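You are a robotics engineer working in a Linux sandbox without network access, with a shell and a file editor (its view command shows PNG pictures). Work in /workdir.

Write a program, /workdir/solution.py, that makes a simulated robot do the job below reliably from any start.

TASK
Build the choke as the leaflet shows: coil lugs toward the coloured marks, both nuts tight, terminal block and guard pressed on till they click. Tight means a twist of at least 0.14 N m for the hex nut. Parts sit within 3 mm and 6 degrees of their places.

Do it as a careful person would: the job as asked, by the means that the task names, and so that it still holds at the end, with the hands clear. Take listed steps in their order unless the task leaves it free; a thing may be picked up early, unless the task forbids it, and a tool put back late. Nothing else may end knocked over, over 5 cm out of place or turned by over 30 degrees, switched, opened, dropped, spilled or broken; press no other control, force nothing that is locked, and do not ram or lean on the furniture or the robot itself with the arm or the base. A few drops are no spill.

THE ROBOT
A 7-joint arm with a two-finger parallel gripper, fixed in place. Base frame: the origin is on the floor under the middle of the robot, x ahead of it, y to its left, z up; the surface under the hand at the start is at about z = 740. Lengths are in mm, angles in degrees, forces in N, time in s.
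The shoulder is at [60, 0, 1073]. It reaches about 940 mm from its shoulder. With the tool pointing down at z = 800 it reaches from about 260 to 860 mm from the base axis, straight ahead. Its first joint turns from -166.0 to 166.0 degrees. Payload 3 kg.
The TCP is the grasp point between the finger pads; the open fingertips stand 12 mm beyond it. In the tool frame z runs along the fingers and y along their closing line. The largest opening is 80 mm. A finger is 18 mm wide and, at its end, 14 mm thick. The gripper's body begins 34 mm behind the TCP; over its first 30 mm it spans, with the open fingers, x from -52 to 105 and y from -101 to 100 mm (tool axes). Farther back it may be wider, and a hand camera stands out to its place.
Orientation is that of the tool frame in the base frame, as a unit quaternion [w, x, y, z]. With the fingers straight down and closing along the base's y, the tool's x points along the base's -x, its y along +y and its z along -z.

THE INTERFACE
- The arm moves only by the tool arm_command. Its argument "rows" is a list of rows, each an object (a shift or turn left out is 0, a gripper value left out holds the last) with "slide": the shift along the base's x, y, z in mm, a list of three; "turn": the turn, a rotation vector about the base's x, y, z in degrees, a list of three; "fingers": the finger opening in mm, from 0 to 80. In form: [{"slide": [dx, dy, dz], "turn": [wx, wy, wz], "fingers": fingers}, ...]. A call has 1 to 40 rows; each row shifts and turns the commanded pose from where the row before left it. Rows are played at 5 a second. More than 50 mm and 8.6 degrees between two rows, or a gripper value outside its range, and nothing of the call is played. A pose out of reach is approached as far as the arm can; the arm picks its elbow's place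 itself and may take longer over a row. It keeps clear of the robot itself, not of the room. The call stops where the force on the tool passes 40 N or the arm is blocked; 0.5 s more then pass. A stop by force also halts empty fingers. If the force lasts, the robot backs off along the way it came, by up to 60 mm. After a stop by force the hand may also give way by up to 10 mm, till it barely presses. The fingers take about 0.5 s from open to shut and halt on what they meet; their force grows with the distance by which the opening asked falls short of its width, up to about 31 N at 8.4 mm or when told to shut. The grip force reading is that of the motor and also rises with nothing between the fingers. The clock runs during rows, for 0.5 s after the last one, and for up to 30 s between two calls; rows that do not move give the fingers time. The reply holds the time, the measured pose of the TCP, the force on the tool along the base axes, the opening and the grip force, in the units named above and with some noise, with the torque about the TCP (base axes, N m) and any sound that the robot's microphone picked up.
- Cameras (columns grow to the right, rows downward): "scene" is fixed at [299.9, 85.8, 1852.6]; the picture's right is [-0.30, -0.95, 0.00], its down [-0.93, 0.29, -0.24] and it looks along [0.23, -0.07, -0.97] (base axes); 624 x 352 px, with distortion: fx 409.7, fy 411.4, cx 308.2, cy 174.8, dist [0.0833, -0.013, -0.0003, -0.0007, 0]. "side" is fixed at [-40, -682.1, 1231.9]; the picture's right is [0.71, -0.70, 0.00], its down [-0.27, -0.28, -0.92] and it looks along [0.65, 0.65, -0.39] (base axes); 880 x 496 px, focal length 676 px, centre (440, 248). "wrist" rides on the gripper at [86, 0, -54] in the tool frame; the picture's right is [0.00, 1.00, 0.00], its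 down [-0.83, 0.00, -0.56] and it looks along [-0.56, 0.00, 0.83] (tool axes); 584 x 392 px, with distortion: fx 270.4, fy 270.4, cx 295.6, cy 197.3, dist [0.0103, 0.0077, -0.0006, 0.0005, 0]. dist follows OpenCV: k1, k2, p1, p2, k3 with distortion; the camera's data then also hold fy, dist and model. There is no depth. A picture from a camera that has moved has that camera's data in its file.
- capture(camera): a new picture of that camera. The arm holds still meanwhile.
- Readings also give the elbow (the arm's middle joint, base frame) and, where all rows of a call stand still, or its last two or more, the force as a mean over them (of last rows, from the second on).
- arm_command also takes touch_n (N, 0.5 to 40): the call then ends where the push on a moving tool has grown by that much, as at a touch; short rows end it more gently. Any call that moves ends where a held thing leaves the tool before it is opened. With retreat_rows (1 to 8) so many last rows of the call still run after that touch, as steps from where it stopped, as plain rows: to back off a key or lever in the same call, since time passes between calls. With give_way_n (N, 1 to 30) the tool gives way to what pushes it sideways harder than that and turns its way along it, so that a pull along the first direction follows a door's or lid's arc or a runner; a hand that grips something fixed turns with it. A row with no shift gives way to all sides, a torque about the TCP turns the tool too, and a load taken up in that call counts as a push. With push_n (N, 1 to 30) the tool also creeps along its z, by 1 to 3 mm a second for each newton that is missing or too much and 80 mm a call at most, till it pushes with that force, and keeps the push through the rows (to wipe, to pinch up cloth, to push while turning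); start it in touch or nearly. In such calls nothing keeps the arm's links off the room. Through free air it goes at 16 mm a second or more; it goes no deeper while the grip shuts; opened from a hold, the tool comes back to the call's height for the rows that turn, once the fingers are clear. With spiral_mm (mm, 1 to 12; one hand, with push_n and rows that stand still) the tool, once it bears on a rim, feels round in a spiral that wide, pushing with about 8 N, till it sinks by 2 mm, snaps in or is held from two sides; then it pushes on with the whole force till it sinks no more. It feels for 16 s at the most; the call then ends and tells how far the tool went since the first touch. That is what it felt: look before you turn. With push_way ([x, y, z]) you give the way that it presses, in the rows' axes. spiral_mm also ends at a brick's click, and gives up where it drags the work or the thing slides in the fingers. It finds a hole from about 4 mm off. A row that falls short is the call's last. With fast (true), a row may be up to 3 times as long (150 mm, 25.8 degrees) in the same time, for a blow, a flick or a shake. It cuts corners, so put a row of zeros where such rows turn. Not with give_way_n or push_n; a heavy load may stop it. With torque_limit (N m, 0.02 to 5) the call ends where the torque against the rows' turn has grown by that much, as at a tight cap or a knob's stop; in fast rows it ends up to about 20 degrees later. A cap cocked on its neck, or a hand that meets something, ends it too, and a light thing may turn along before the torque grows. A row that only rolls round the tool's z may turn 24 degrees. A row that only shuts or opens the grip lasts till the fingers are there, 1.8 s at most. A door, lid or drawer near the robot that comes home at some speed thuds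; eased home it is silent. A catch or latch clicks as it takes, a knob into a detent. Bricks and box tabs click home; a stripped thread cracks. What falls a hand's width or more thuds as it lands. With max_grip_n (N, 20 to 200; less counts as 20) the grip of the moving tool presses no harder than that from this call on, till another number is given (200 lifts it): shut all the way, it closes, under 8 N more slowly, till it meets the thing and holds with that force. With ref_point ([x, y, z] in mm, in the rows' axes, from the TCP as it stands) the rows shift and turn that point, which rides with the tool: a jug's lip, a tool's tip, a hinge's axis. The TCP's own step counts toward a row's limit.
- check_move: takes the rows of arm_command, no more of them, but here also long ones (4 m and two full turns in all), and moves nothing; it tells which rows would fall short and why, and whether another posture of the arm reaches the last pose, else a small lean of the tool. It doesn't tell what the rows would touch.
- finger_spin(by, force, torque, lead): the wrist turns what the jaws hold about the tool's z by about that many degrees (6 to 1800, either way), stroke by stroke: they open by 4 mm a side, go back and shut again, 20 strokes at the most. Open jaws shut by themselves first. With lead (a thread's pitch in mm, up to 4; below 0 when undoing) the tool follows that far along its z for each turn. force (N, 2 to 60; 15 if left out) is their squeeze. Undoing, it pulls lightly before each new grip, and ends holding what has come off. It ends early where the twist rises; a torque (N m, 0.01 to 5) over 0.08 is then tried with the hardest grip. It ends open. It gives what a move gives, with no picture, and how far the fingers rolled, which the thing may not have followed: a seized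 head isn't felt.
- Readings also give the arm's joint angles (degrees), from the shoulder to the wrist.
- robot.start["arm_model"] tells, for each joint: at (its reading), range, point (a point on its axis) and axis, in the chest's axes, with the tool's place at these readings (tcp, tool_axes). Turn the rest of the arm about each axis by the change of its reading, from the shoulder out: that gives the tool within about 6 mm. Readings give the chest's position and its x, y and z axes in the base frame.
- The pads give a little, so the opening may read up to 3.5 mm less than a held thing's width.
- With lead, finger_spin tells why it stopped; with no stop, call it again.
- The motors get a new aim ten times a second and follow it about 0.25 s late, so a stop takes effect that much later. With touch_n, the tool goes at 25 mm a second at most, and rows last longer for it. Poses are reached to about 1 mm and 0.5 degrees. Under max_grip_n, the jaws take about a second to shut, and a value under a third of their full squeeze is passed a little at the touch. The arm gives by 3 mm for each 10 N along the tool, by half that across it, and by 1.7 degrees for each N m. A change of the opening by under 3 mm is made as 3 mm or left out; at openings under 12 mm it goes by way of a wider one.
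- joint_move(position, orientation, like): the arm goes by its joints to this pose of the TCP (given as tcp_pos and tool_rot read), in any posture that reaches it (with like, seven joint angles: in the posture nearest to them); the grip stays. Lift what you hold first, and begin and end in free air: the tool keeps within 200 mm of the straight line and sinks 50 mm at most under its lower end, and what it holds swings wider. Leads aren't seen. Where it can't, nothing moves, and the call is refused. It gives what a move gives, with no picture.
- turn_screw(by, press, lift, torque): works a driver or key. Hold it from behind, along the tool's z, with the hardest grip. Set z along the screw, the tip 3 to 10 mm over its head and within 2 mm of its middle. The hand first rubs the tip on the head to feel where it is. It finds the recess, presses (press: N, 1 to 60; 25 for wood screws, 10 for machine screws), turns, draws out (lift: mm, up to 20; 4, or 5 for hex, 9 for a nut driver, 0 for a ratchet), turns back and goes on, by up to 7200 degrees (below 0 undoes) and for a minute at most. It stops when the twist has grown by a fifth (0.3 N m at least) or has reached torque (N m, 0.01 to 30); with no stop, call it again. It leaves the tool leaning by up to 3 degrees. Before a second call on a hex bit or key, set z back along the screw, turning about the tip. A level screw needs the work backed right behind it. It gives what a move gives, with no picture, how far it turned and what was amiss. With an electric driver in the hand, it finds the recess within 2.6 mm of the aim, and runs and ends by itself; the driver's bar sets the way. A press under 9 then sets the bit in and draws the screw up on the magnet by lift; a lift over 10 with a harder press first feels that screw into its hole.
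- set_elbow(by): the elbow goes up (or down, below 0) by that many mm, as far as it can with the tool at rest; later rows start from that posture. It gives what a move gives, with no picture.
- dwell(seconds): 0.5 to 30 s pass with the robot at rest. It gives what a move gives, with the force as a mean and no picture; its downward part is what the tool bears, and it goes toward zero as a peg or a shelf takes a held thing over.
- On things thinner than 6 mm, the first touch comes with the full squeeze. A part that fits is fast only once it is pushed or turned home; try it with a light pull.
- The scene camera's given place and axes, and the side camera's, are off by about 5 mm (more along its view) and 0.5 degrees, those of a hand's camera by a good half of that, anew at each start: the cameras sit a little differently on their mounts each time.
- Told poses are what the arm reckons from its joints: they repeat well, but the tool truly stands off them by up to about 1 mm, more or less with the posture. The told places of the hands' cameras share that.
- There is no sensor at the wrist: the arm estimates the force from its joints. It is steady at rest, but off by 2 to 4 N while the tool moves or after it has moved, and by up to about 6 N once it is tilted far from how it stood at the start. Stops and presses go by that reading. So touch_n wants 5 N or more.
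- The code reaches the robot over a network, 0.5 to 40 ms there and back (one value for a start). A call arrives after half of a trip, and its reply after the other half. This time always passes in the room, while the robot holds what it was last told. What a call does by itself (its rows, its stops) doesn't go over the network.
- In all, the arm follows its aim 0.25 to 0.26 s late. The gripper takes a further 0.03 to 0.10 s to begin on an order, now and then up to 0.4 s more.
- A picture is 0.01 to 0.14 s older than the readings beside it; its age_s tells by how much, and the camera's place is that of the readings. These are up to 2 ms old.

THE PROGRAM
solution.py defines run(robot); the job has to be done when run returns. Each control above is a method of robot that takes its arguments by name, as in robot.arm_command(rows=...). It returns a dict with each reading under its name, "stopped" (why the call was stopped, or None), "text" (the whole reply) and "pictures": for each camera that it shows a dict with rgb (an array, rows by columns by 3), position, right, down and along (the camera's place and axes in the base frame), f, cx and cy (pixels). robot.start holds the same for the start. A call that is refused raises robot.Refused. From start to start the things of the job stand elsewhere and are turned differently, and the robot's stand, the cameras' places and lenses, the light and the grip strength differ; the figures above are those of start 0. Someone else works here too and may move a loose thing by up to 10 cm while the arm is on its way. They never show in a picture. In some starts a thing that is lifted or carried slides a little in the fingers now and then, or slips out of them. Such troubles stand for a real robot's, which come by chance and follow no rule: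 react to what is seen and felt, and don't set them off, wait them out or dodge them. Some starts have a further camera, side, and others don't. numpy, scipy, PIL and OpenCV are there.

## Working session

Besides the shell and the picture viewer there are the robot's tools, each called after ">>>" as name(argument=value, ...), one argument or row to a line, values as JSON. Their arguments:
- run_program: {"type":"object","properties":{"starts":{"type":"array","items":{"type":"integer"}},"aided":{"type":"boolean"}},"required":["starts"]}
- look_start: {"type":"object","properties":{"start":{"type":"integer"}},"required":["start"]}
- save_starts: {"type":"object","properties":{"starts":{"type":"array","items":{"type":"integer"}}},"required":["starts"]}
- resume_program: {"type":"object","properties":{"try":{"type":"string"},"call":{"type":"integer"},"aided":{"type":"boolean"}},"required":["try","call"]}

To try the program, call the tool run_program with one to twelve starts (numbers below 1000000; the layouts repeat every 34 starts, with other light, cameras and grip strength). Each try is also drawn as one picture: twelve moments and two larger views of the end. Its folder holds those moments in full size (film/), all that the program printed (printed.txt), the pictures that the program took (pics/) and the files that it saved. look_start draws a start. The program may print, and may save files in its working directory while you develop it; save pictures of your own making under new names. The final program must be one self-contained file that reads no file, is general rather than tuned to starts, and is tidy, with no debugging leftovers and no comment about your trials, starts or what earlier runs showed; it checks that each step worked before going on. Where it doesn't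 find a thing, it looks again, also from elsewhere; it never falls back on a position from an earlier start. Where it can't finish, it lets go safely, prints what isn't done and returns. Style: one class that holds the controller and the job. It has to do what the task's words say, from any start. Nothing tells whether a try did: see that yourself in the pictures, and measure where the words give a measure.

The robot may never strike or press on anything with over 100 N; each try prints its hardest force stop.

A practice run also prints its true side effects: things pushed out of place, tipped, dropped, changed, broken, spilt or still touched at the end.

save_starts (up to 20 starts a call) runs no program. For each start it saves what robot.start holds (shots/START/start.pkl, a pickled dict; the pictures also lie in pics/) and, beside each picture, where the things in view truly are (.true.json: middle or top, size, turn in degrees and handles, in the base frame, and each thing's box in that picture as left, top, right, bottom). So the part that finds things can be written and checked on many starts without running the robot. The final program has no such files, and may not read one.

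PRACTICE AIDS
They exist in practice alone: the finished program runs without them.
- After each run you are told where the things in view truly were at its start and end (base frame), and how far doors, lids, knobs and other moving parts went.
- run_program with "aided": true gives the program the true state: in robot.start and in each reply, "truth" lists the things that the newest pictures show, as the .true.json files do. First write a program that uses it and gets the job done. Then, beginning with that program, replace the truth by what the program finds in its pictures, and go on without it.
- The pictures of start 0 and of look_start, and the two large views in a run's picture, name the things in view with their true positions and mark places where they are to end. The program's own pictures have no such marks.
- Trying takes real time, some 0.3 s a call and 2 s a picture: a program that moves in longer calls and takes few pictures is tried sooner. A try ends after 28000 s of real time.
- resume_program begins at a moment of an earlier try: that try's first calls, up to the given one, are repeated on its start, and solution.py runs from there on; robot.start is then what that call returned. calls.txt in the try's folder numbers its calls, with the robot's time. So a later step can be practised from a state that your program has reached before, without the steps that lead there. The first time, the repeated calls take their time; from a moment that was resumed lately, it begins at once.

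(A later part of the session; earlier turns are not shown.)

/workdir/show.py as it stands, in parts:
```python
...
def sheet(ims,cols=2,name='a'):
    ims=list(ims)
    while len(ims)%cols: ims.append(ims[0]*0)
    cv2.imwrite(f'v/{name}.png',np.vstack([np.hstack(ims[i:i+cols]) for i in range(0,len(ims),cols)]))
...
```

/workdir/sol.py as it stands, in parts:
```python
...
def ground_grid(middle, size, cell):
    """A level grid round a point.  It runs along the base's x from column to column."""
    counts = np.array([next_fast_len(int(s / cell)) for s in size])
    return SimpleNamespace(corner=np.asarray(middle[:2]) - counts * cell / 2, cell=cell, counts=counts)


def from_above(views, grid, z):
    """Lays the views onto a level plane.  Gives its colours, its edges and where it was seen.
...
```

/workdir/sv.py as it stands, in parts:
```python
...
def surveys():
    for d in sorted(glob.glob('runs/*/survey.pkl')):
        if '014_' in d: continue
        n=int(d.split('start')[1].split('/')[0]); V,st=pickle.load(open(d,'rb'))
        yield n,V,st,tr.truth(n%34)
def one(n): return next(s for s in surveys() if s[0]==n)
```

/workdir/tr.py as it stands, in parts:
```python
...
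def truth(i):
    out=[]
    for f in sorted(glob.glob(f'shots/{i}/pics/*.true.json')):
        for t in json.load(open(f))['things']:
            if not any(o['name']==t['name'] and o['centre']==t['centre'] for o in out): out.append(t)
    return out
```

```bash
cd /workdir && cat src/f_control.py
```

```text
# ---------------------------------------------------------------- the controller and the job

TOUCH = 8.
PAD = np.array([(x, 0, z) for x in np.linspace(-8, 8, 9) for z in np.linspace(-5, 11.5, 12)])
PAD_CELL = 2.8


class Setback(Exception):
    """A step went wrong in a way that another attempt may mend."""


class ChokeBuilder:
    def __init__(self, robot):
        self.robot = robot
        self.arm = make_arm(robot.start)
        self.read(robot.start)
        self.aim = self.tool
        self.mount = np.eye(4)
        self.bench = 740.
        self.ground = []
        self.things = []
        self.core = None
        self.held = None
        self.grasp = None
        self.built = {}

    def note(self, *words):
        pass

    # ------------------------------------------------------------ moving

    def read(self, reply):
        w, x, y, z = reply['tool_rot']
        self.tool = pose(Rotation.from_quat([x, y, z, w]).as_matrix(), reply['tcp_pos'])
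        self.opening = reply['gripper_width']
        self.force = np.array(reply['ft_force'])
        self.reply = reply

    def follow(self, path, opening=None, **options):
        """Plays a list of tool poses, one a row.  Tells whether the call ran to its end."""
        for first in range(0, len(path), 40):
            part = path[first:first + 40]
            steps = [step_between(a, b) for a, b in zip([self.aim] + part, part)]
            rows = [{'slide': s[:3].tolist(), 'turn': s[3:].tolist()} for s in steps]
            if opening is not None:
                rows[0]['fingers'] = float(np.clip(opening, 0, 80))
            self.read(self.robot.arm_command(rows=rows, **options))
            if self.reply['stopped'] or gap(self.tool, part[-1]) > 6:
                self.note('stop', self.reply['stopped'], self.force, self.tool[:3, 3])
                self.aim = self.stopping_place([self.aim] + part)
                return False
            self.aim = part[-1]
        return True

    def stopping_place(self, path):
        """The commanded pose after a stop: the point of the path that is next to the tool."""
        fine = [path[0]] + [T for a, b in zip(path, path[1:]) for T in self.line(a, b, .2, .2)]
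        nearest = min(fine, key=lambda T: gap(T, self.tool) + 30 * np.abs(T - self.tool)[:3, :3].max())
        return nearest if gap(nearest, self.tool) < 3 else self.tool

    @staticmethod
    def line(A, B, stride=25., degrees=6.):
        step = step_between(A, B)
        count = int(max(np.linalg.norm(step[:3]) / stride, np.linalg.norm(step[3:]) / degrees)) + 1
        return [stepped(A, step * k / count) for k in range(1, count + 1)]

    def move(self, goal, stride=20., **options):
        return self.follow(self.line(self.aim, goal, stride), **options)

    def rise(self, height, stride=20., **options):
        return self.move(shift(z=height) @ self.aim, stride, **options)

    def set_fingers(self, opening):
        self.follow([self.aim], opening)

    def settle(self, goal, within=.3):
        """Comes down to a pose as exactly as the friction in the joints lets it."""
        end = goal
        for attempt in range(8):
            start = shift(z=3) @ end
            if not self.follow(self.line(self.aim, start, 15) + [start] + self.line(start, end, 2)):
                raise Setback('the hand met something on its way')
            error = step_between(self.tool, goal)
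            self.note('settle', error)
            if max(np.linalg.norm(error[:2]), abs(error[5]) * self.held.shape.radius / 80) < within + attempt / 30:
                break
            end = stepped(end, .7 * error)
        self.aim = self.tool

    def arc(self, a, b):
        """Poses from one set of polar values to another, starting and ending gently."""
        rough = [from_polar(self.arm, a + (b - a) * k / 8) for k in range(9)]
        steps = np.array([step_between(A, B) for A, B in zip(rough, rough[1:])])
        stride, degrees = (36, 7) if self.held else (46, 8)
        length = 8 * max(np.linalg.norm(steps[:, :3], axis=1).max() / stride,
                         np.linalg.norm(steps[:, 3:], axis=1).max() / degrees)
        if length < .01:
            return []
        count = int(length) + 3
        speeds = np.minimum(1, np.minimum(np.arange(1, count + 1), np.arange(count, 0, -1)) / 3)
        if speeds.sum() < length:
            speeds = np.insert(speeds, count // 2, 1.)
        return [from_polar(self.arm, a + (b - a) * k) for k in np.cumsum(speeds) / speeds.sum()]

    def travel(self, goal, opening=None):
        """Goes up, across and down to a pose, by the lowest way that is clear."""
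        a, b = polar(self.arm, self.aim), polar(self.arm, goal)
        lowest = max(a[2], b[2])
        if gap(self.aim, goal) > 40:
            lowest = max(lowest, self.bench + (120 if self.held else 85))
        widest = max(self.opening, opening or 0)
        for radius, lift in [(radius, lift) for radius in (1000, 620, 480) for lift in (0, 30, 60, 100, 150, 220)]:
            stops = [np.r_[v[0], min(v[1], r), lowest + lift, v[3:]]
                     for v, r in ((a, 1000), (a, radius), (b, radius), (b, 1000))]
            across = [T for u, v in zip(stops, stops[1:]) for T in self.arc(u, v)]
            path = self.arc(a, stops[0]) + across + self.arc(stops[-1], b)
            if not path:
                return
            if all(self.room(T, widest, carrying=True) > 10 for T in across) and self.reaches(path).min() > -2:
                if not self.follow(path, opening):
                    self.check_hold()
                    raise Setback('the arm was stopped on its way')
                return
        raise Setback('there is no clear way for the arm')

    # ------------------------------------------------------------ what the hand can do where

    def room(self, T, opening, but=None, carrying=False, things=None):
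        """The room that the hand has at pose T, beyond what it should leave around everything."""
        jaws = fingers(round(opening))
        least = 30.
        for other in self.ground + self.things if things is None else things:
            if other is self.held:
                continue
            least = min(least, clearance(PALM, T, other.shape, other.pose) - max(other.margin, 2.5))
            if other is not but:
                least = min(least, clearance(jaws, T, other.shape, other.pose) - other.margin)
            if carrying and self.held:
                least = min(least, clearance(self.held.shape, T @ inv(self.grasp), other.shape, other.pose))
            if least < -12:
                break
        return least

    def reaches(self, poses):
        """For each pose, the degrees that the joints have to spare; below 0 if the arm can't be there."""
        joints, spare = postures(self.arm, poses)
        balls = forearms(self.arm, joints)
        for other in self.ground + self.things:
            if other is not self.held:
                local = apply(inv(other.pose), balls.reshape(-1, 3))
                hit = outside(other.shape, local) < .6 * FOREARM_RADIUS
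                near = ((local > other.shape.low - FOREARM_RADIUS) & (local < other.shape.high + FOREARM_RADIUS)).all(1)
                if other.kind in ('bench', 'board', 'leaflet'):
                    hit = outside(other.shape, local) < FOREARM_RADIUS
                elif near.any():
                    apart = np.linalg.norm(local[near, None] - other.shape.frame, axis=2).min(1)
                    hit[near] |= apart < FOREARM_RADIUS
                spare[hit.reshape(len(spare), -1).any(1)] = -10.
        return spare

    def grasps(self, part, leans):
        """The ways to take a part as it lies.  Each holds the tool's pose in the part's frame, and a cost."""
        spec, R = KINDS[part.kind], part.pose[:3, :3]
        found = []
        for index, (line, width, at) in enumerate(spec.grips):
            if abs(R @ line @ UP) > .6:
                continue
            square = unit(np.cross(line, X if abs(line[2]) > .5 else Z))
            down = min((sign * d for sign in (-1, 1) for d in (square, np.cross(line, square))),
                       key=lambda d: R @ d @ UP)
            for y in (line, -line):
                for lean in leans:
                    z = rotation(y * lean) @ down
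                    G = pose(np.array([np.cross(y, z), y, z]).T, at - PAD_MIDDLE * z)
                    beyond = (apply(G, fingers(round(width)).corners) @ down).max() - np.abs(spec.half * down).sum()
                    G = shift(*-down * max(0, beyond + (2 if part.kind == 'nut' else .7))) @ G
                    found.append(SimpleNamespace(G=G, grip=index, width=width, lean=lean, cost=abs(lean) / 10))
        spare = self.reaches([part.pose @ g.G for g in found]) if found else []
        for g, degrees in zip(found, spare):
            g.cost += max(0, 14 - degrees) / 4
        return sorted((g for g, degrees in zip(found, spare) if degrees > 3), key=lambda g: g.cost)

    def fit_fingers(self, part, g, later=None):
        """Draws a grasp back till the fingers clear the ground, now and at a later pose of the part.

        Picks the opening, adds to the cost, and tells whether the grasp can be used.
        """
        near = [o for o in self.ground + self.things if gap(o.pose, part.pose) < o.shape.radius + 320]
        poses = [part.pose] if later is None else [part.pose, later]
        for slack in (14, 9, 5):
            g.opening = min(g.width + slack, 80)
            G = g.G
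            for P in poses:
                up = P[:3, :3].T @ UP
                back = unit(up - G[:3, 1] * (up @ G[:3, 1]))
                for _ in range(3):
                    short = -min(clearance(fingers(round(g.opening)), P @ G, o.shape, o.pose) - o.margin
                                 for o in self.ground)
                    if short > .05:
                        G = shift(*back * short) @ G
            pad = np.abs(apply(G, PAD))
            covered = PAD_CELL * ((pad <= KINDS[part.kind].half).all(1)).sum()
            room = min(self.room(shift(z=h) @ part.pose @ G, g.opening + h / 4, but=part, things=near) + (h == 0) * .2
                       for h in (0, 12))
            if covered > 35 and room > 0:
                others = self.room(part.pose @ G, g.opening, but=part, things=[o for o in near if o.margin > 1])
                g.G = G
                g.cost += (14 - slack) / 6 + max(0, 105 - covered) / 25 + max(0, 4 - others) / 4
                return True
        return False

    def ways_on(self, step, G, opening):
        """The way to bring a part that is held as G onto the core: (cost, which like pose, height to let go at)."""
        seat = self.core.pose @ step.seat
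        half = KINDS[step.kind].half
        most = max(0, step.rim - step.seat[2, 3] + half[2] - 4) if step.kind in ('collar', 'coil') else 0
        ways = []
        for S in KINDS[step.kind].alike:
            T = seat @ S @ G
            if T[2, 2] > -.8:
                continue
            built = [self.core] + list(self.built.values())
            lift = None
            for h in np.linspace(most, 0, int(most / 3) + 1):
                if self.room(shift(z=h) @ T, opening, things=built) < 0:
                    break
                lift = h
            if lift is not None and self.room(shift(z=lift) @ T, opening) >= 0:
                spare = self.reaches([shift(z=lift) @ T, shift(z=150 - step.seat[2, 3] + half[2]) @ T]).min()
                if spare > 3:
                    ways.append((lift / 15 + max(0, (70 if step.kind == 'nut' else 14) - spare) / 12, S, lift))
        return min(ways, key=lambda way: way[0], default=None)

    def plan_direct(self, part, step):
        """The best grasp with which the part can go straight onto the core, or None."""
        if not self.upright(part):
            return None
        best = None
        leans = (0,) if step.kind in ('nut', 'bar', 'block', 'guard') else (0, -10, 10, -20, 20)
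        for g in self.grasps(part, leans):
            if best and g.cost >= best.cost:
                break
            if g.width == KINDS[part.kind].grips[0][1] and self.fit_fingers(part, g):
                way = self.ways_on(step, g.G, g.width + 7)
                if way:
                    g.cost += way[0]
                    best = g if best is None or g.cost < best.cost else best
        return best

    @staticmethod
    def upright(part):
        return any((part.pose @ S)[2, 2] > .8 for S in KINDS[part.kind].alike)

    # ------------------------------------------------------------ looking

    def snap(self):
        view = make_view(self.robot.capture(camera='wrist')['pictures']['wrist'], self.mount, self.opening)
        self.tool = view.tool
        if self.held:
            self.held.pose = self.tool @ inv(self.grasp)
            view.blockers = [thing(self.held.kind, self.held.pose)]
        return view

    def others(self, *but):
        return [o for o in self.things if o is not self.held and not any(o is b for b in but)]

    def look_at(self, point, distance, roll=0., pitch=0., but=None):
        """A picture of a point, from as near to the wanted place as the arm and the room allow."""
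        out = point - self.arm.points[0]
        options = sorted(((abs(r) / 30 + abs(p) / 12 + d / 25, r, p, d) for r in range(-90, 91, 30)
                          for p in (-24, -12, 0, 12, 24) for d in (0, 35, 70, 130)), key=lambda o: o[0])
        poses = []
        for _, r, p, d in options:
            R = turn('z', heading(out) + roll + r) @ DOWN @ turn('y', pitch + p)
            poses.append(shift(*point) @ R @ pose(CAMERA[:3, :3]) @ shift(z=-distance - d) @ inv(CAMERA))
        around = point + np.array([(x, y, 6) for x in (-12, 12) for y in (-12, 12)])
        for T, spare in zip(poses, self.reaches(poses)):
            eye = (T @ CAMERA)[:3, 3]
            if spare > 6 and self.room(T, 80, carrying=True) > 12 and not any(
                    hidden(o.shape, apply(inv(o.pose), eye), apply(inv(o.pose), around), 0).any()
                    for o in self.others(but) if np.linalg.norm(o.pose[:3, 3] - point) > 30):
                self.travel(T, None if self.held else 80)
                return self.snap()
        raise Setback('there is no place to look from')

    def calibrate(self):
        middle = apply(self.core.pose, (0, 0, 55))
        views = [self.look_at(middle, distance, roll, pitch, but=self.core)
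                 for distance, roll, pitch in ((240, -70, 0), (230, -30, 25), (260, 0, -10), (230, 40, 25), (240, 80, 0))]
        self.core.pose, self.mount, share = calibrate(self.core.shape, self.core.pose, views, self.mount)
        self.note('calibrated', untwist(self.mount), untwist(self.core.pose), share)
        if share < .3:
            raise Setback('the core is not where it seemed to be')

    def look_in_hand(self, view):
        """Measures anew how the held part sits between the fingers."""
        view.blockers = []
        expected = self.tool @ inv(self.grasp)
        spread = np.abs(self.grasp[:3, :3] @ [3, 1, 3]), np.abs(self.grasp[:3, :3] @ [1, 5, 1])
        T, share = fit(self.held.shape, expected, [view], (8, 5, 3, 2, 1.5), np.concatenate(spread))
        self.note('in hand', untwist(inv(expected) @ T), share)
        if share < .25:
            raise Setback(f'the {self.held.kind} is not seen in the fingers')
        self.held.pose, self.grasp = T, inv(T) @ self.tool
        view.blockers = [thing(self.held.kind, T)]

    # ------------------------------------------------------------ handling

    def check_hold(self):
        if self.held and self.opening < self.width - 4:
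            part, self.held = self.held, None
            self.things = [o for o in self.things if o is not part]
            raise Setback(f'the {part.kind} slipped out of the fingers')

    def take(self, part, g):
        self.travel(shift(z=55) @ part.pose @ g.G, 80)
        view = self.snap()
        T, share = fit(part.shape, part.pose, [view] + part.views[-1:], others=self.others(part))
        self.note('before grasp', untwist(inv(part.pose) @ T), share)
        part.pose = T
        goal = part.pose @ g.G
        top = apply(part.pose, part.shape.corners)[:, 2].max()
        clear = top + 5 - apply(goal, fingers(round(g.opening)).corners)[:, 2].min()
        self.move(shift(z=clear + 8) @ goal, opening=g.opening)
        self.move(shift(z=clear) @ goal, 5)
        if not self.move(goal, 5, touch_n=TOUCH):
            if self.tool[2, 3] > goal[2, 3] + 2:
                raise Setback(f'the fingers met something beside the {part.kind}')
            self.rise(1)
        self.set_fingers(0)
        self.note('grip', self.opening, step_between(goal, self.tool))
        if abs(self.opening - g.width) > 3.5:
            raise Setback(f'the fingers missed the {part.kind}')
        self.held, self.width = part, self.opening
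        self.grasp = inv(part.pose) @ self.tool
        self.grasp[:3, 3] += g.G[:3, 1] * (g.G[:3, 1] @ (g.G[:3, 3] - self.grasp[:3, 3]))
        self.grasp[:3, :3] = rotation(swing(self.grasp[:3, 1], g.G[:3, 1])) @ self.grasp[:3, :3]
        self.follow([shift(z=h) @ self.aim for h in (3, 10, 22, 38, 52, 60)])
        self.check_hold()

    def let_go(self):
        self.held.pose = self.tool @ inv(self.grasp)
        self.held = None
        self.set_fingers(self.opening + 8)

    def line_up(self, step, hover):
        """Looks past the held part from either side at what it goes onto, and gives the part's place."""
        views = []
        for side in (-1, 1):
            for back, aside in ((45, 65) if step.kind == 'bar' else (-30, 50), (0, 50), (-30, 25), (0, 0)):
                T = shift(*hover[:2, :2] @ (back, side * aside), 0) @ hover
                if self.reaches([T])[0] > 2 and self.room(T, self.opening, carrying=True) > 6:
                    break
            self.move(T) if views else self.travel(T)
            views.append(self.snap())
            self.check_hold()
            self.look_in_hand(views[-1])
        guide = self.core if step.on == 'core' else self.built_part(step.on)
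        T, share = fit(guide.shape, guide.pose, views, spread=(10, 10, .7, .15, .15, 3), others=self.others(guide))
        self.note('guide', untwist(inv(guide.pose) @ T), share)
        if share < .2:
            raise Setback(f'the {step.on} is not where it was')
        seat = step.seat if step.on == 'core' else shift(z=step.seat[2, 3] - self.built_step(step.on).seat[2, 3])
        return T @ seat

    def built_step(self, kind):
        return next(s for s in STEPS if s.kind == kind)

    def built_part(self, kind):
        return self.built[self.built_step(kind).name]

    def put_on(self, step):
        part = self.held
        way = self.ways_on(step, self.grasp, self.width + 7)
        if way is None:
            raise Setback(f'the {part.kind} is not held so that it can go on')
        _, S, lift = way
        to_rim = step.rim - step.seat[2, 3] + KINDS[step.kind].half[2]
        over = max(STUD_TOP - step.rim + 18, 22)
        seat = self.line_up(step, shift(z=to_rim + over) @ self.core.pose @ step.seat @ S @ self.grasp)
        if step.on != 'core':
            S = min(KINDS[step.kind].alike, key=lambda A: np.abs(seat @ A - part.pose)[:3, :3].sum())
        self.move(shift(z=to_rim + over) @ seat @ S @ self.grasp)
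        self.move(shift(z=to_rim + 5) @ seat @ S @ self.grasp, 12)
        self.look_in_hand(self.snap())
        home = seat @ S @ self.grasp
        self.settle(shift(z=to_rim + 2) @ home)
        lower = self.tool[2, 3] - home[2, 3] - lift
        self.insert(step, home, lift, lower)
        part.seated, part.margin = True, .3
        self.built[step.name] = part
        part.pose = seat @ S
        if step.kind == 'nut':
            nuts = [s for s in STEPS if s.kind == 'nut']
            self.screw(step, step is nuts[1])
            if step is nuts[1]:
                for s in nuts:
                    self.rise(30)
                    self.screw(s, True)
        self.rise(max(45, self.bench + STUD_TOP + 25 - self.aim[2, 3]))

    def insert(self, step, home, lift, lower):
        if step.kind == 'nut':
            lift = 8.3
            lower -= lift
        self.rise(-lower - (2 if lift == 0 or step.kind == 'nut' else 0), 3, touch_n=TOUCH)
        short = self.tool[2, 3] - home[2, 3] - lift
        self.note('insert', step.name, step_between(home, self.tool), 'short', short, 'lift', lift, self.force, self.reply.get('sound'))
        if short > 2.5 and step.on == 'core':
            self.follow([self.aim] * 3, push_n=8, spiral_mm=2.5)
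            self.note('spiral', step_between(home, self.tool), self.reply['text'].split('chest axes')[1][50:])
            self.aim = self.tool
        if step.on != 'core':
            for force in (30,):
                self.rise(-15, 2, touch_n=force)
                self.note('press', force, step_between(home, self.tool), self.force, list(self.reply)[12:], self.reply['text'].split('chest axes')[1][50:])
        self.let_go()

    def see_nut(self, step, anew=False):
        """Measures the nut on its stud, between the open fingers.  Gives its height over its seat."""
        nut, view = self.built[step.name], self.snap()
        seat = pose(self.core.pose[:3, :3], (*nut.pose[:2, 3], self.core.pose[2, 3] + step.seat[2, 3]))
        spread = (.7, .7, 10, 1, 1, 30)
        T, share = fit(nut.shape, seat @ shift(z=nut.pose[2, 3] - seat[2, 3])
                       @ turn('z', heading(nut.pose[:3, 0]) - heading(seat[:3, 0])), [view], spread=spread)
        if anew or share < .55:
            T, share = max((fit(nut.shape, seat @ shift(z=h) @ turn('z', a), [view], spread=spread)
                            for h in range(0, 19, 2) for a in (0, 20, 40)), key=lambda found: found[1])
        self.note('nut', untwist(inv(self.core.pose @ step.seat) @ T), share)
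        if share < .35:
            raise Setback('the nut is not seen on its stud')
        nut.pose = T
        return T[2, 3] - seat[2, 3]

    def at_nut(self, nut, roll):
        """The tool's pose round a nut on its stud, for a roll of the wrist."""
        place = nut.pose[:3, 3] + 8 * UP
        return shift(*place) @ turn('z', heading(place - self.arm.points[0]) + roll) @ DOWN

    def roll_to(self, nut, roll, degrees=23., **options):
        now = polar(self.arm, self.aim)[3]
        count = int(abs(roll - now) / degrees) + 1
        return self.follow([self.aim @ turn('z', (now - roll) * k / count) for k in range(1, count + 1)], **options)

    def screw(self, step, tight):
        nut = self.built[step.name]
        first, last = -self.arm.range[6].mean() + np.array([150, -150])
        if gap(self.tool, nut.pose) > 20:
            self.travel(shift(z=25) @ self.at_nut(nut, first - 30), 24)
            self.move(self.at_nut(nut, first - 30), 8)
        height = self.see_nut(step, True)
        for _ in range(14):
            flats = heading(nut.pose[:3, 0]) - heading(nut.pose[:3, 3] - self.arm.points[0])
            start = first + 6 - (first + 6 - flats) % 60
            self.roll_to(nut, start)
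            self.move(self.at_nut(nut, start), 3)
            self.set_fingers(0)
            self.note('grip', start, self.opening, self.force, self.reply['wrist_torque'])
            if height < 1.2 and tight:
                for k in range(1, 60):
                    self.roll_to(nut, start - (k * 5 if k > 12 else k * 5), 6)
                    self.note('  t', k * 5, self.opening, self.force, self.reply['wrist_torque'], self.reply.get('heard'))
                    if self.opening > 13.8: break
                self.set_fingers(24)
                nut.pose = nut.pose @ turn('z', -k * 5)
                height = self.see_nut(step)
                if k < 59: return
                continue
            end = max(last, start - (height - .6) / THREAD_PITCH * 360)
            ran = self.roll_to(nut, end)
            self.note('stroke', ran, start - end, self.opening, self.force, self.reply['wrist_torque'])
            self.set_fingers(24)
            nut.pose = nut.pose @ turn('z', end - start) @ shift(z=(end - start) / 360 * THREAD_PITCH)
            height = self.see_nut(step)
            if not tight and height < 1.1:
                return

    def verify(self, step):
        part = self.built[step.name]
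        view = self.look_at(part.pose[:3, 3], 200, but=self.core)
        T, share = fit(part.shape, part.pose, [view], others=self.others(part))
        self.note('verify', untwist(inv(part.pose) @ T), share)

    def do(self, step):
        part = self.choose(step)
        g = self.plan_direct(part, step)
        if g is None:
            raise Setback('no grasp')
        self.note('grasp', g.grip, g.lean, g.opening, g.cost)
        self.take(part, g)
        self.put_on(step)
        self.verify(step)

    def run(self):
        self.survey()
        self.calibrate()
        for step in STEPS:
            self.note('STEP', step.name)
            for _ in range(3):
                try:
                    self.do(step)
                    break
                except Setback as trouble:
                    self.note('SETBACK', trouble)
                    if self.held:
                        raise
                    self.rise(50)


def run(robot):
    ChokeBuilder(robot).run()
```

```bash
cd /workdir && cat dev.py sv.py show.py surv.py tr.py mk.py n.sh; cat devsol.py; python3 -c "
import tr
for t in tr.truth(22): print(t)
"
```

```text
import sys,time,pickle,traceback; sys.path.insert(0,'/workdir')
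import sol
from sol import *
np.set_printoptions(suppress=True,precision=2,linewidth=200)
def fmt(w): return f'{w:.2f}' if isinstance(w,float) else str(w).replace('\n',' ')
class Aided(ChokeBuilder):
    def note(self,*w): print(f"{self.reply['clock']:.0f}",*map(fmt,w),file=self.out,flush=True)
    def snap(self):
        v=super().snap(); self.log.append((v,[(o.kind,o.pose.copy(),o is self.held) for o in self.things])); return v
    def survey(self):
        self.ground=[thing('bench',shift(500,0,740),shape=make_shape([prism(rect(0,0,3000,3000),-30,0)],spacing=3000),margin=.6)]
        import tr,os; os.chdir('/workdir'); T=tr.truth(self.n); os.chdir(self.cwd)
        cols=iter(self.colours)
        for t in T:
            k=t['name'].split()[-1]
            if k=='board': continue
            P=shift(*t['centre'])@turn('z',t['yaw'])@{'core':shift(z=-68),'coil':shift(y=4.5),'bar':shift(z=-3.5),'block':shift(z=-5.5),'nut':turn('z',30)}.get(k,np.eye(4))
            o=thing(k,P,next(cols) if k=='coil' else None); self.things.append(o); o.views=[]
            if k=='core': self.core=o; o.margin=2.
        for c in ((595,282,-30),(575,-335,-1)):
            self.ground.append(thing('board',shift(c[0],c[1],740)@turn('z',c[2]),shape=make_shape([prism(rect(0,0,300,270),-5,8)],spacing=8),margin=.6))
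    def choose(self,step):
        for t in self.robot.capture(camera='scene')['truth']:
            k=t['name'].split()[-1]
            if k=='board' or k=='core' or t['centre'][2]>772 or np.hypot(*(np.array(t['centre'][:2])-self.core.pose[:2,3]))<70: continue
            P=shift(*t['centre'])@turn('z',t['yaw'])@{'coil':shift(y=4.5),'bar':shift(z=-3.5),'block':shift(z=-5.5),'nut':turn('z',30)}.get(k,np.eye(4))
            C=[o for o in self.things if o.kind==k and not o.seated]
            o=min(C,key=lambda o:gap(o.pose,P)) if C else None
            if o and gap(o.pose,P)>8: o.pose=P
        C=[o for o in self.things if o.kind==step.kind and not o.seated and o.colour==step.colour]
        o=min(C,key=lambda o:gap(o.pose,self.core.pose)+1000*(self.plan_direct(o,step) is None))
        o.views=[self.look_at(o.pose[:3,3],190,but=o)]
        R=[fit(o.shape,o.pose@twist(np.array([0,0,0,a,b,0.])),o.views,(8,5,3,2,1.5),others=self.others(o)) for a,b in ((0,0),(10,0),(-10,0),(0,10),(0,-10))]
        T,s=max(R,key=lambda r:r[1]); self.note('look',o.kind,T[:3,3],untwist(inv(o.pose)@T),s); o.pose=T
        return o
def run(robot):
    import os
    b=Aided(robot); b.out=open('notes.txt','w'); b.log=[]; b.n=0; b.cwd=os.getcwd(); b.colours=['yellow','green','red']
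    try: b.run()
    except Exception: traceback.print_exc(file=b.out)
    b.out.close(); pickle.dump(b.log,open('log.pkl','wb'))
from show import *
import tr,time,os
np.set_printoptions(suppress=True,precision=2,linewidth=200)
def surveys():
    for d in sorted(glob.glob('runs/*/survey.pkl')):
        if '014_' in d: continue
        n=int(d.split('start')[1].split('/')[0]); V,st=pickle.load(open(d,'rb'))
        yield n,V,st,tr.truth(n%34)
def one(n): return next(s for s in surveys() if s[0]==n)
import sys,pickle,glob
from sol import *
def load(d=None): return pickle.load(open((d or sorted(glob.glob('runs/*'))[-1])+'/log.pkl','rb'))
def draw(v,items,s=1.5,crop=None,lines=True):
    im=cv2.resize(v.rgb[::-1,::-1,::-1],None,fx=s,fy=s,interpolation=cv2.INTER_CUBIC)
    O=[thing(k,T) for k,T,*_ in items if k in KINDS]; keep=v.blockers; v.blockers=[]
    for o in O if lines else []:
        P,_=seen_edges(v,o.shape,o.pose,[q for q in O if q is not o])
        if len(P):
            for p in ((v.size-.5-project(v,apply(o.pose,P)))*s-.5).round().astype(int): im[p[1]:p[1]+2,p[0]:p[0]+2]=(255,255,0)
    v.blockers=keep
    return im
def sheet(ims,cols=2,name='a'):
    ims=list(ims)
    while len(ims)%cols: ims.append(ims[0]*0)
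    cv2.imwrite(f'v/{name}.png',np.vstack([np.hstack(ims[i:i+cols]) for i in range(0,len(ims),cols)]))
if __name__=='__main__':
    a=sys.argv[1:]; d=a.pop(0) if a and a[0].startswith('runs') else None
    L=load(d)
    if not a: print([(i,[k for k,T,h in t if h]) for i,(v,t) in enumerate(L) if any(h for k,T,h in t)],len(L))
    else: sheet([draw(*L[int(i)][:2],s=1.5 if len(a)<5 else 1) for i in a],2 if len(a)<5 else 3)
import sys; sys.path.insert(0,'/workdir')
from dev import *
import os
def run(robot):
    b=Aided(robot); b.out=open('notes.txt','w'); b.log=[]
    truth=robot.start['truth']
    c=[t for t in truth if 'core' in t['name']][0]; az=heading(np.array(c['centre'])-(60,0,0)); a0=polar(b.arm,b.tool)[0]
    az=a0+round((az-a0)/25)*25
    s=1 if a0>az else -1
    def P(a,r,tilt): return shift(60,0,740+335)@turn('z',a)@shift(r)@turn('y',-tilt)@turn('z',90)@turn('x',180)@inv(CAMERA)
    R=np.hypot(c['centre'][0]-60,c['centre'][1])
    plan=[(az+s*d,370,12) for d in (50,25,0,-25,-50)]+[(az+s*d,max(R+110,580),16) for d in (-44,-22,0,22,44)]
    for a,r,t in plan:
        T=P(a,r,t); ok=b.follow(b.arc(polar(b.arm,b.aim),polar(b.arm,T))); b.note(ok,polar(b.arm,T),b.reply['joint angles'],postures(b.arm,[T])[0]); b.snap()
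    pickle.dump(([v for v,t in b.log],robot.start),open('survey.pkl','wb'))
import json,glob,numpy as np
def truth(i):
    out=[]
    for f in sorted(glob.glob(f'shots/{i}/pics/*.true.json')):
        for t in json.load(open(f))['things']:
            if not any(o['name']==t['name'] and o['centre']==t['centre'] for o in out): out.append(t)
    return out
import glob
open('/workdir/sol.py','w').write(''.join(open(f).read() for f in sorted(glob.glob('/workdir/src/*.py'))))
#!/bin/bash
d=$(ls -d /workdir/runs/*|tail -${2:-1}|head -1); grep -E "${1:-.}" $d/notes.txt | cut -c1-${W:-220}
import sys; sys.path.insert(0,'/workdir')
from dev import run
{'name': 'choke core', 'centre': [421.0, 285.0, 808.0], 'size': [250.0, 90.0, 137.0], 'yaw': 32.0, 'tilt': 0, 'foot_top_z': [740.0, 877.0], 'box': [297, 154, 352, 258]}
{'name': 'insulating collar', 'centre': [69.0, 517.0, 752.0], 'size': [50.0, 52.0, 8.0], 'yaw': -148.0, 'tilt': 15, 'foot_top_z': [740.0, 764.0], 'box': [152, 224, 178, 249]}
{'name': 'insulating collar', 'centre': [295.0, 436.0, 752.0], 'size': [50.0, 52.0, 8.0], 'yaw': -160.0, 'tilt': 0, 'foot_top_z': [748.0, 756.0], 'box': [239, 186, 265, 212]}
{'name': 'choke coil', 'centre': [323.0, 813.0, 763.0], 'size': [48.0, 59.0, 46.0], 'yaw': -148.0, 'tilt': 0, 'foot_top_z': [740.0, 786.0], 'box': [153, 82, 183, 109]}
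{'name': 'insulating collar', 'centre': [112.0, 627.0, 752.0], 'size': [50.0, 52.0, 8.0], 'yaw': -68.0, 'tilt': 0, 'foot_top_z': [748.0, 756.0], 'box': [138, 182, 165, 207]}
{'name': 'insulating collar', 'centre': [472.0, 750.0, 744.0], 'size': [50.0, 52.0, 8.0], 'yaw': -23.0, 'tilt': 0, 'foot_top_z': [740.0, 748.0], 'box': [213, 70, 236, 92]}
{'name': 'choke coil', 'centre': [172.0, 712.0, 768.0], 'size': [48.0, 59.0, 46.0], 'yaw': -148.0, 'tilt': 14, 'foot_top_z': [738.0, 799.0], 'box': [131, 143, 164, 168]}
{'name': 'insulating collar', 'centre': [423.0, 457.0, 744.0], 'size': [50.0, 52.0, 8.0], 'yaw': -148.0, 'tilt': 0, 'foot_top_z': [740.0, 748.0], 'box': [270, 151, 293, 173]}
{'name': 'insulating collar', 'centre': [593.0, 451.0, 744.0], 'size': [50.0, 52.0, 8.0], 'yaw': 151.0, 'tilt': 0, 'foot_top_z': [740.0, 748.0], 'box': [316, 112, 339, 135]}
{'name': 'choke coil', 'centre': [427.0, 607.0, 768.0], 'size': [48.0, 59.0, 46.0], 'yaw': 26.0, 'tilt': 10, 'foot_top_z': [740.0, 797.0], 'box': [230, 106, 256, 135]}
{'name': 'iron yoke', 'centre': [603.0, 271.0, 752.0], 'size': [146.0, 24.0, 22.0], 'yaw': -148.0, 'tilt': 90, 'foot_top_z': [740.0, 764.0], 'box': [366, 138, 387, 192]}
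{'name': 'clamp bar', 'centre': [851.0, 164.0, 755.0], 'size': [236.0, 24.0, 15.0], 'yaw': -70.0, 'tilt': 0, 'foot_top_z': [748.0, 763.0], 'box': [424, 110, 510, 154]}
{'name': 'hex nut', 'centre': [728.0, 312.0, 754.0], 'size': [13.0, 15.0, 12.0], 'yaw': -163.0, 'tilt': 0, 'foot_top_z': [748.0, 760.0], 'box': [394, 121, 399, 127]}
{'name': 'hex nut', 'centre': [480.0, 167.0, 747.0], 'size': [13.0, 15.0, 12.0], 'yaw': 23.0, 'tilt': 90, 'foot_top_z': [737.0, 756.0], 'box': [369, 220, 375, 227]}
{'name': 'terminal block', 'centre': [653.0, 190.0, 760.0], 'size': [90.0, 32.0, 25.0], 'yaw': -57.0, 'tilt': 0, 'foot_top_z': [748.0, 773.0], 'box': [393, 163, 429, 182]}
{'name': 'terminal guard', 'centre': [734.0, 103.0, 755.0], 'size': [90.0, 33.0, 15.0], 'yaw': 62.0, 'tilt': 0, 'foot_top_z': [748.0, 763.0], 'box': [443, 157, 469, 193]}
```

View /workdir/start0/pics/000_scene.png

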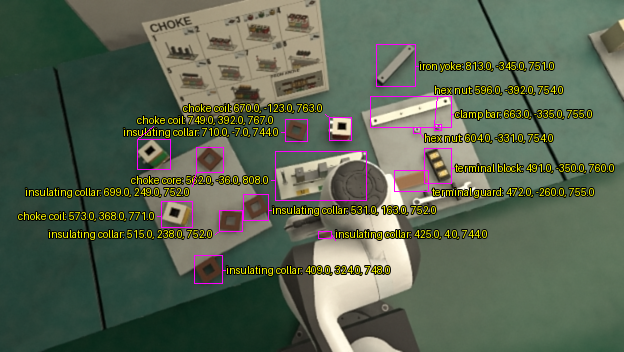

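View /workdir/start0/pics/000_side.png

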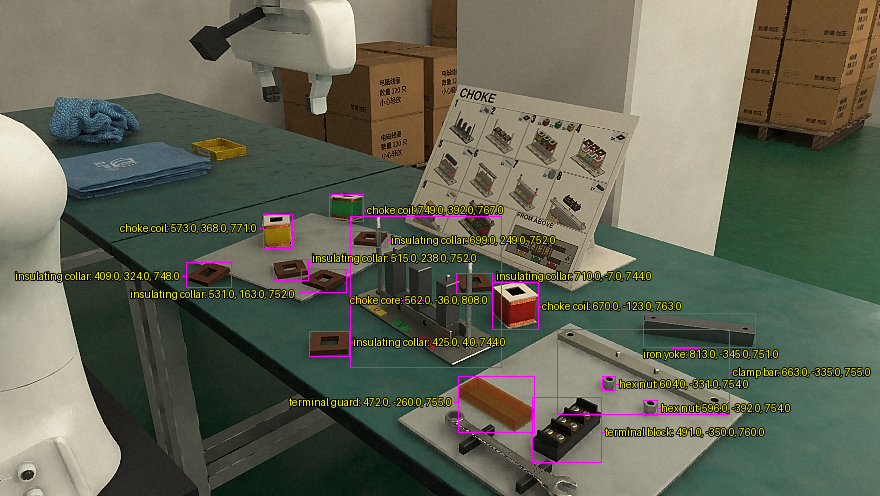

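```bash
cd /workdir && python3 mk.py && cat > t1.py <<'E'
from sv import *
ims=[]
for n in map(int,sys.argv[1:]):
    n,V,st,T=one(n)
    c=[t for t in T if 'core' in t['name']][0]['centre']
    g=ground_grid(c,(1100,1100),1.25)
    t=time.time(); m=from_above(V,g,740+14); print(time.time()-t)
    ims.append(m.colours[::-1,:,::-1].clip(0,255).astype(np.uint8))
sheet(ims,2)
E
python3 t1.py 22 28; python3 -c "import cv2,scipy,numpy;print(cv2.__version__,scipy.__version__,numpy.__version__)"
```

```text
0.5829148292541504
0.5374350547790527
4.12.0 1.16.1 2.3.5
```

View /workdir/v/a.png

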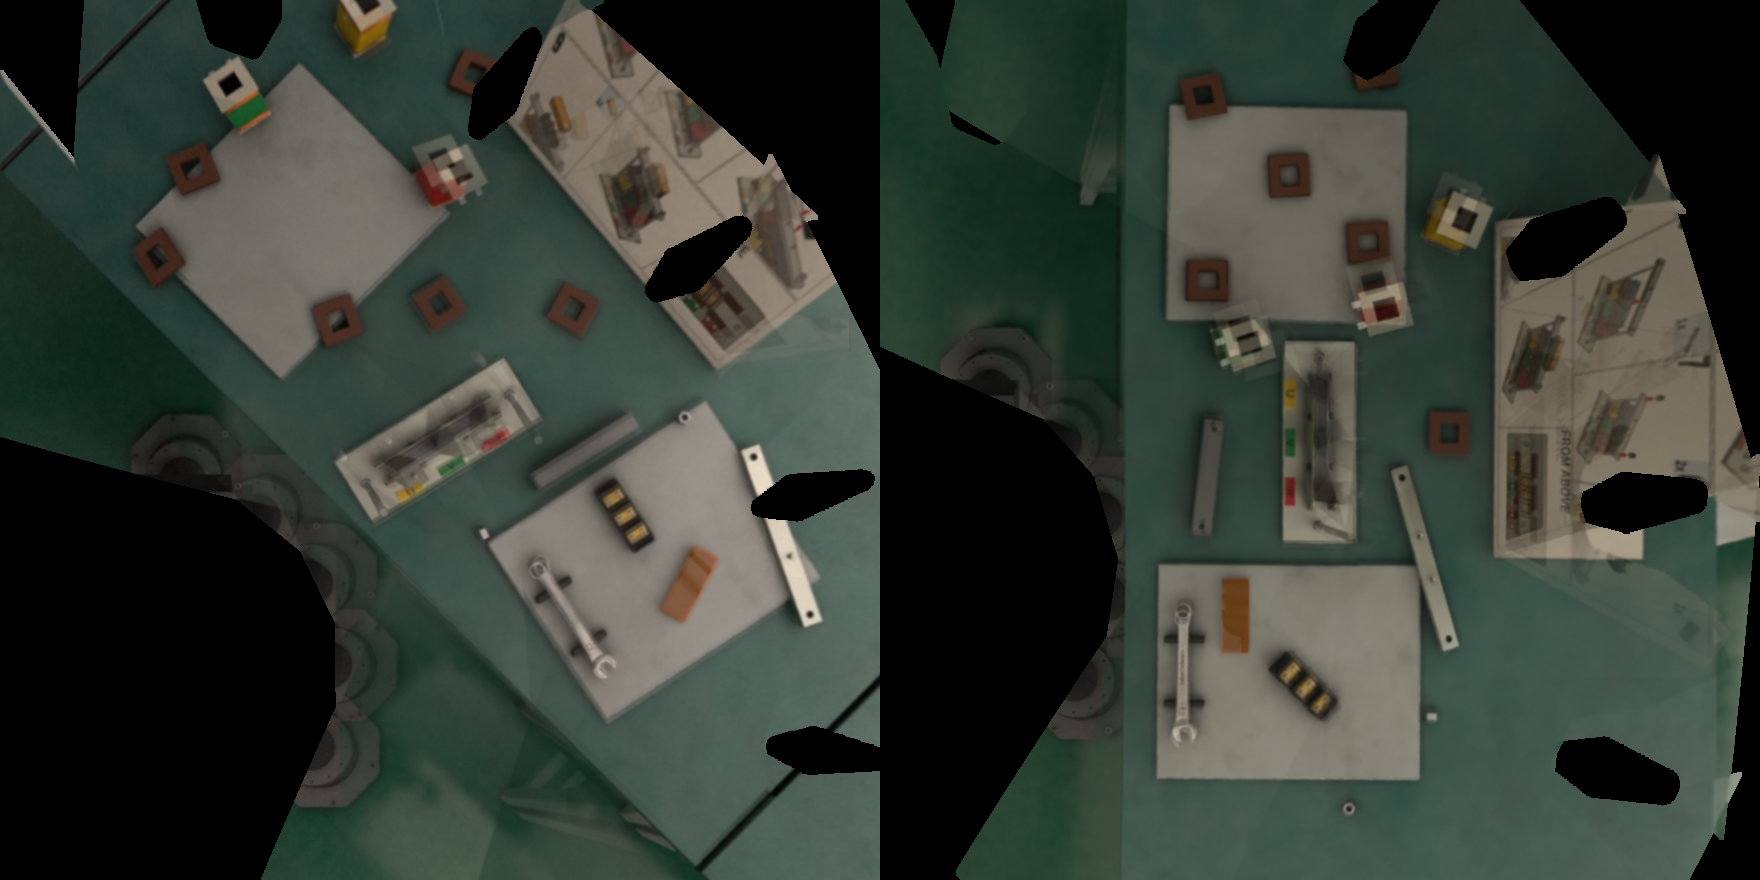

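```bash
cd /workdir && python3 -c "
import tr
for i in range(34):
    T=tr.truth(i)
    print(i,len(T),[(t['name'],t['centre'],t['size'],t['yaw'],t['tilt']) for t in T if t['name'].split()[-1] not in ('collar','coil','yoke','bar','nut','block','guard','core')])
" | cut -c1-200; cat > t1.py <<'E'
from sv import *
ims=[]
for n,V,st,T in surveys():
    c=[t for t in T if 'core' in t['name']][0]['centre']
    g=ground_grid(c,(1100,1100),2.5)
    m=from_above(V,g,740+8)
    ims.append(m.colours[::-1,:,::-1].clip(0,255).astype(np.uint8))
sheet(ims,4)
E
python3 t1.py
```

```text
0 16 []
1 16 []
2 16 []
3 16 []
4 16 []
5 16 []
6 16 []
7 16 []
8 16 []
9 16 []
10 16 []
11 16 []
12 16 []
13 16 []
14 16 []
15 16 []
16 16 []
17 16 []
18 16 []
19 16 []
20 16 [('kitting board', [564.0, -62.0, 744.0], [270.0, 300.0, 8.0], -137.0, 0)]
21 16 []
22 16 []
23 16 []
24 16 []
25 16 []
26 16 []
27 16 []
28 16 []
29 16 []
30 16 []
31 16 []
32 16 []
33 16 []
```

View /workdir/v/a.png

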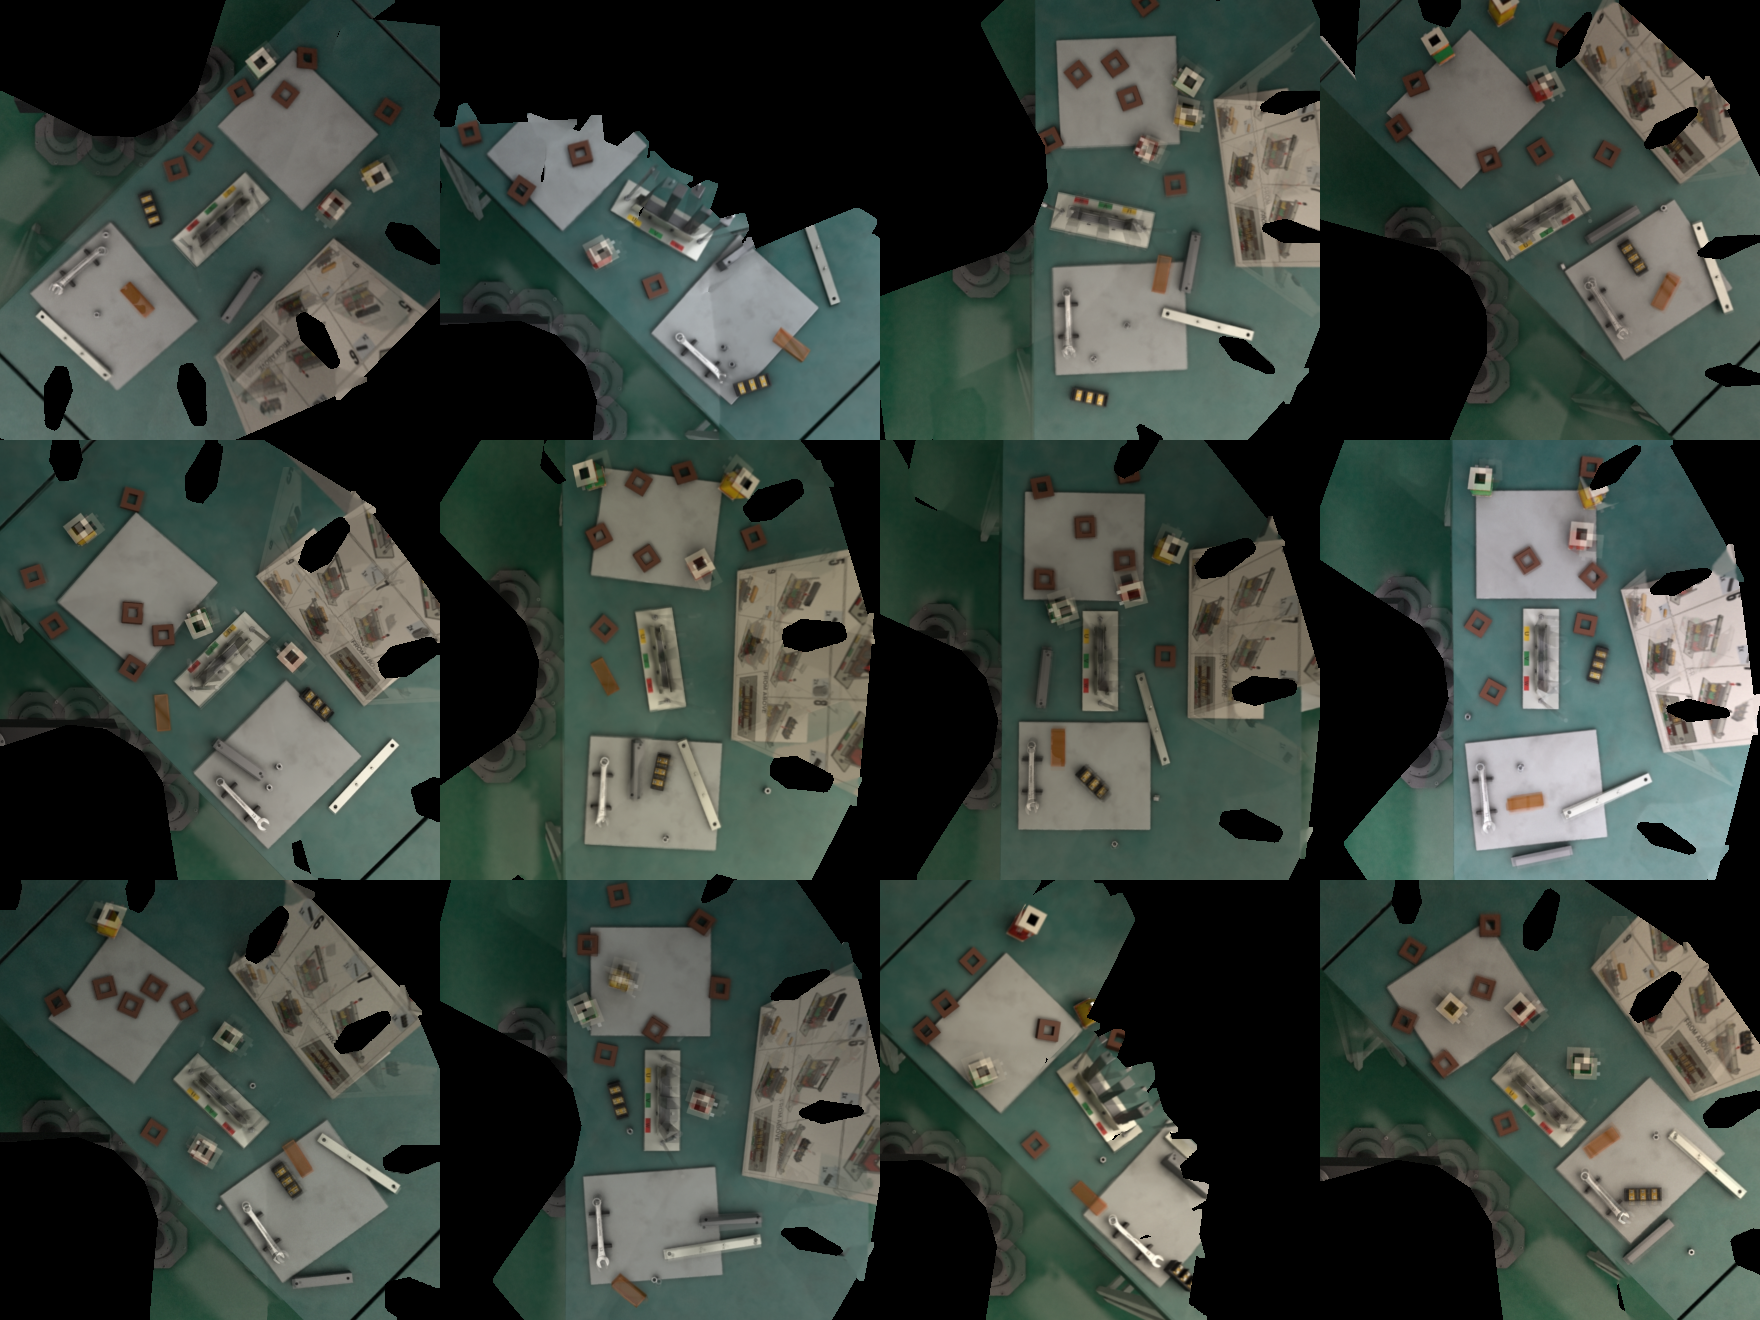

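```bash
cd /workdir && cat > t1.py <<'E'
from sv import *
n,V,st,T=one(28)
c=np.array([t for t in T if 'core' in t['name']][0]['centre']); print(c)
ims=[]
for z in (8,20,26,32):
    g=ground_grid(c+(-165,-300,0),(120,240),.4)
    m=from_above(V,g,740+z); print(g.corner,g.counts)
    ims.append((m.colours[::-1,:,::-1]*1.4).clip(0,255).astype(np.uint8))
sheet(ims,4)
sheet([v.rgb[::-1,::-1,::-1] for v in V[5:]]+[V[4].rgb[::-1,::-1,::-1]],3,'b')
E
python3 t1.py
```

```text
[548. 163. 808.]
[ 323. -257.] [300 600]
[ 323. -257.] [300 600]
[ 323. -257.] [300 600]
[ 323. -257.] [300 600]
```

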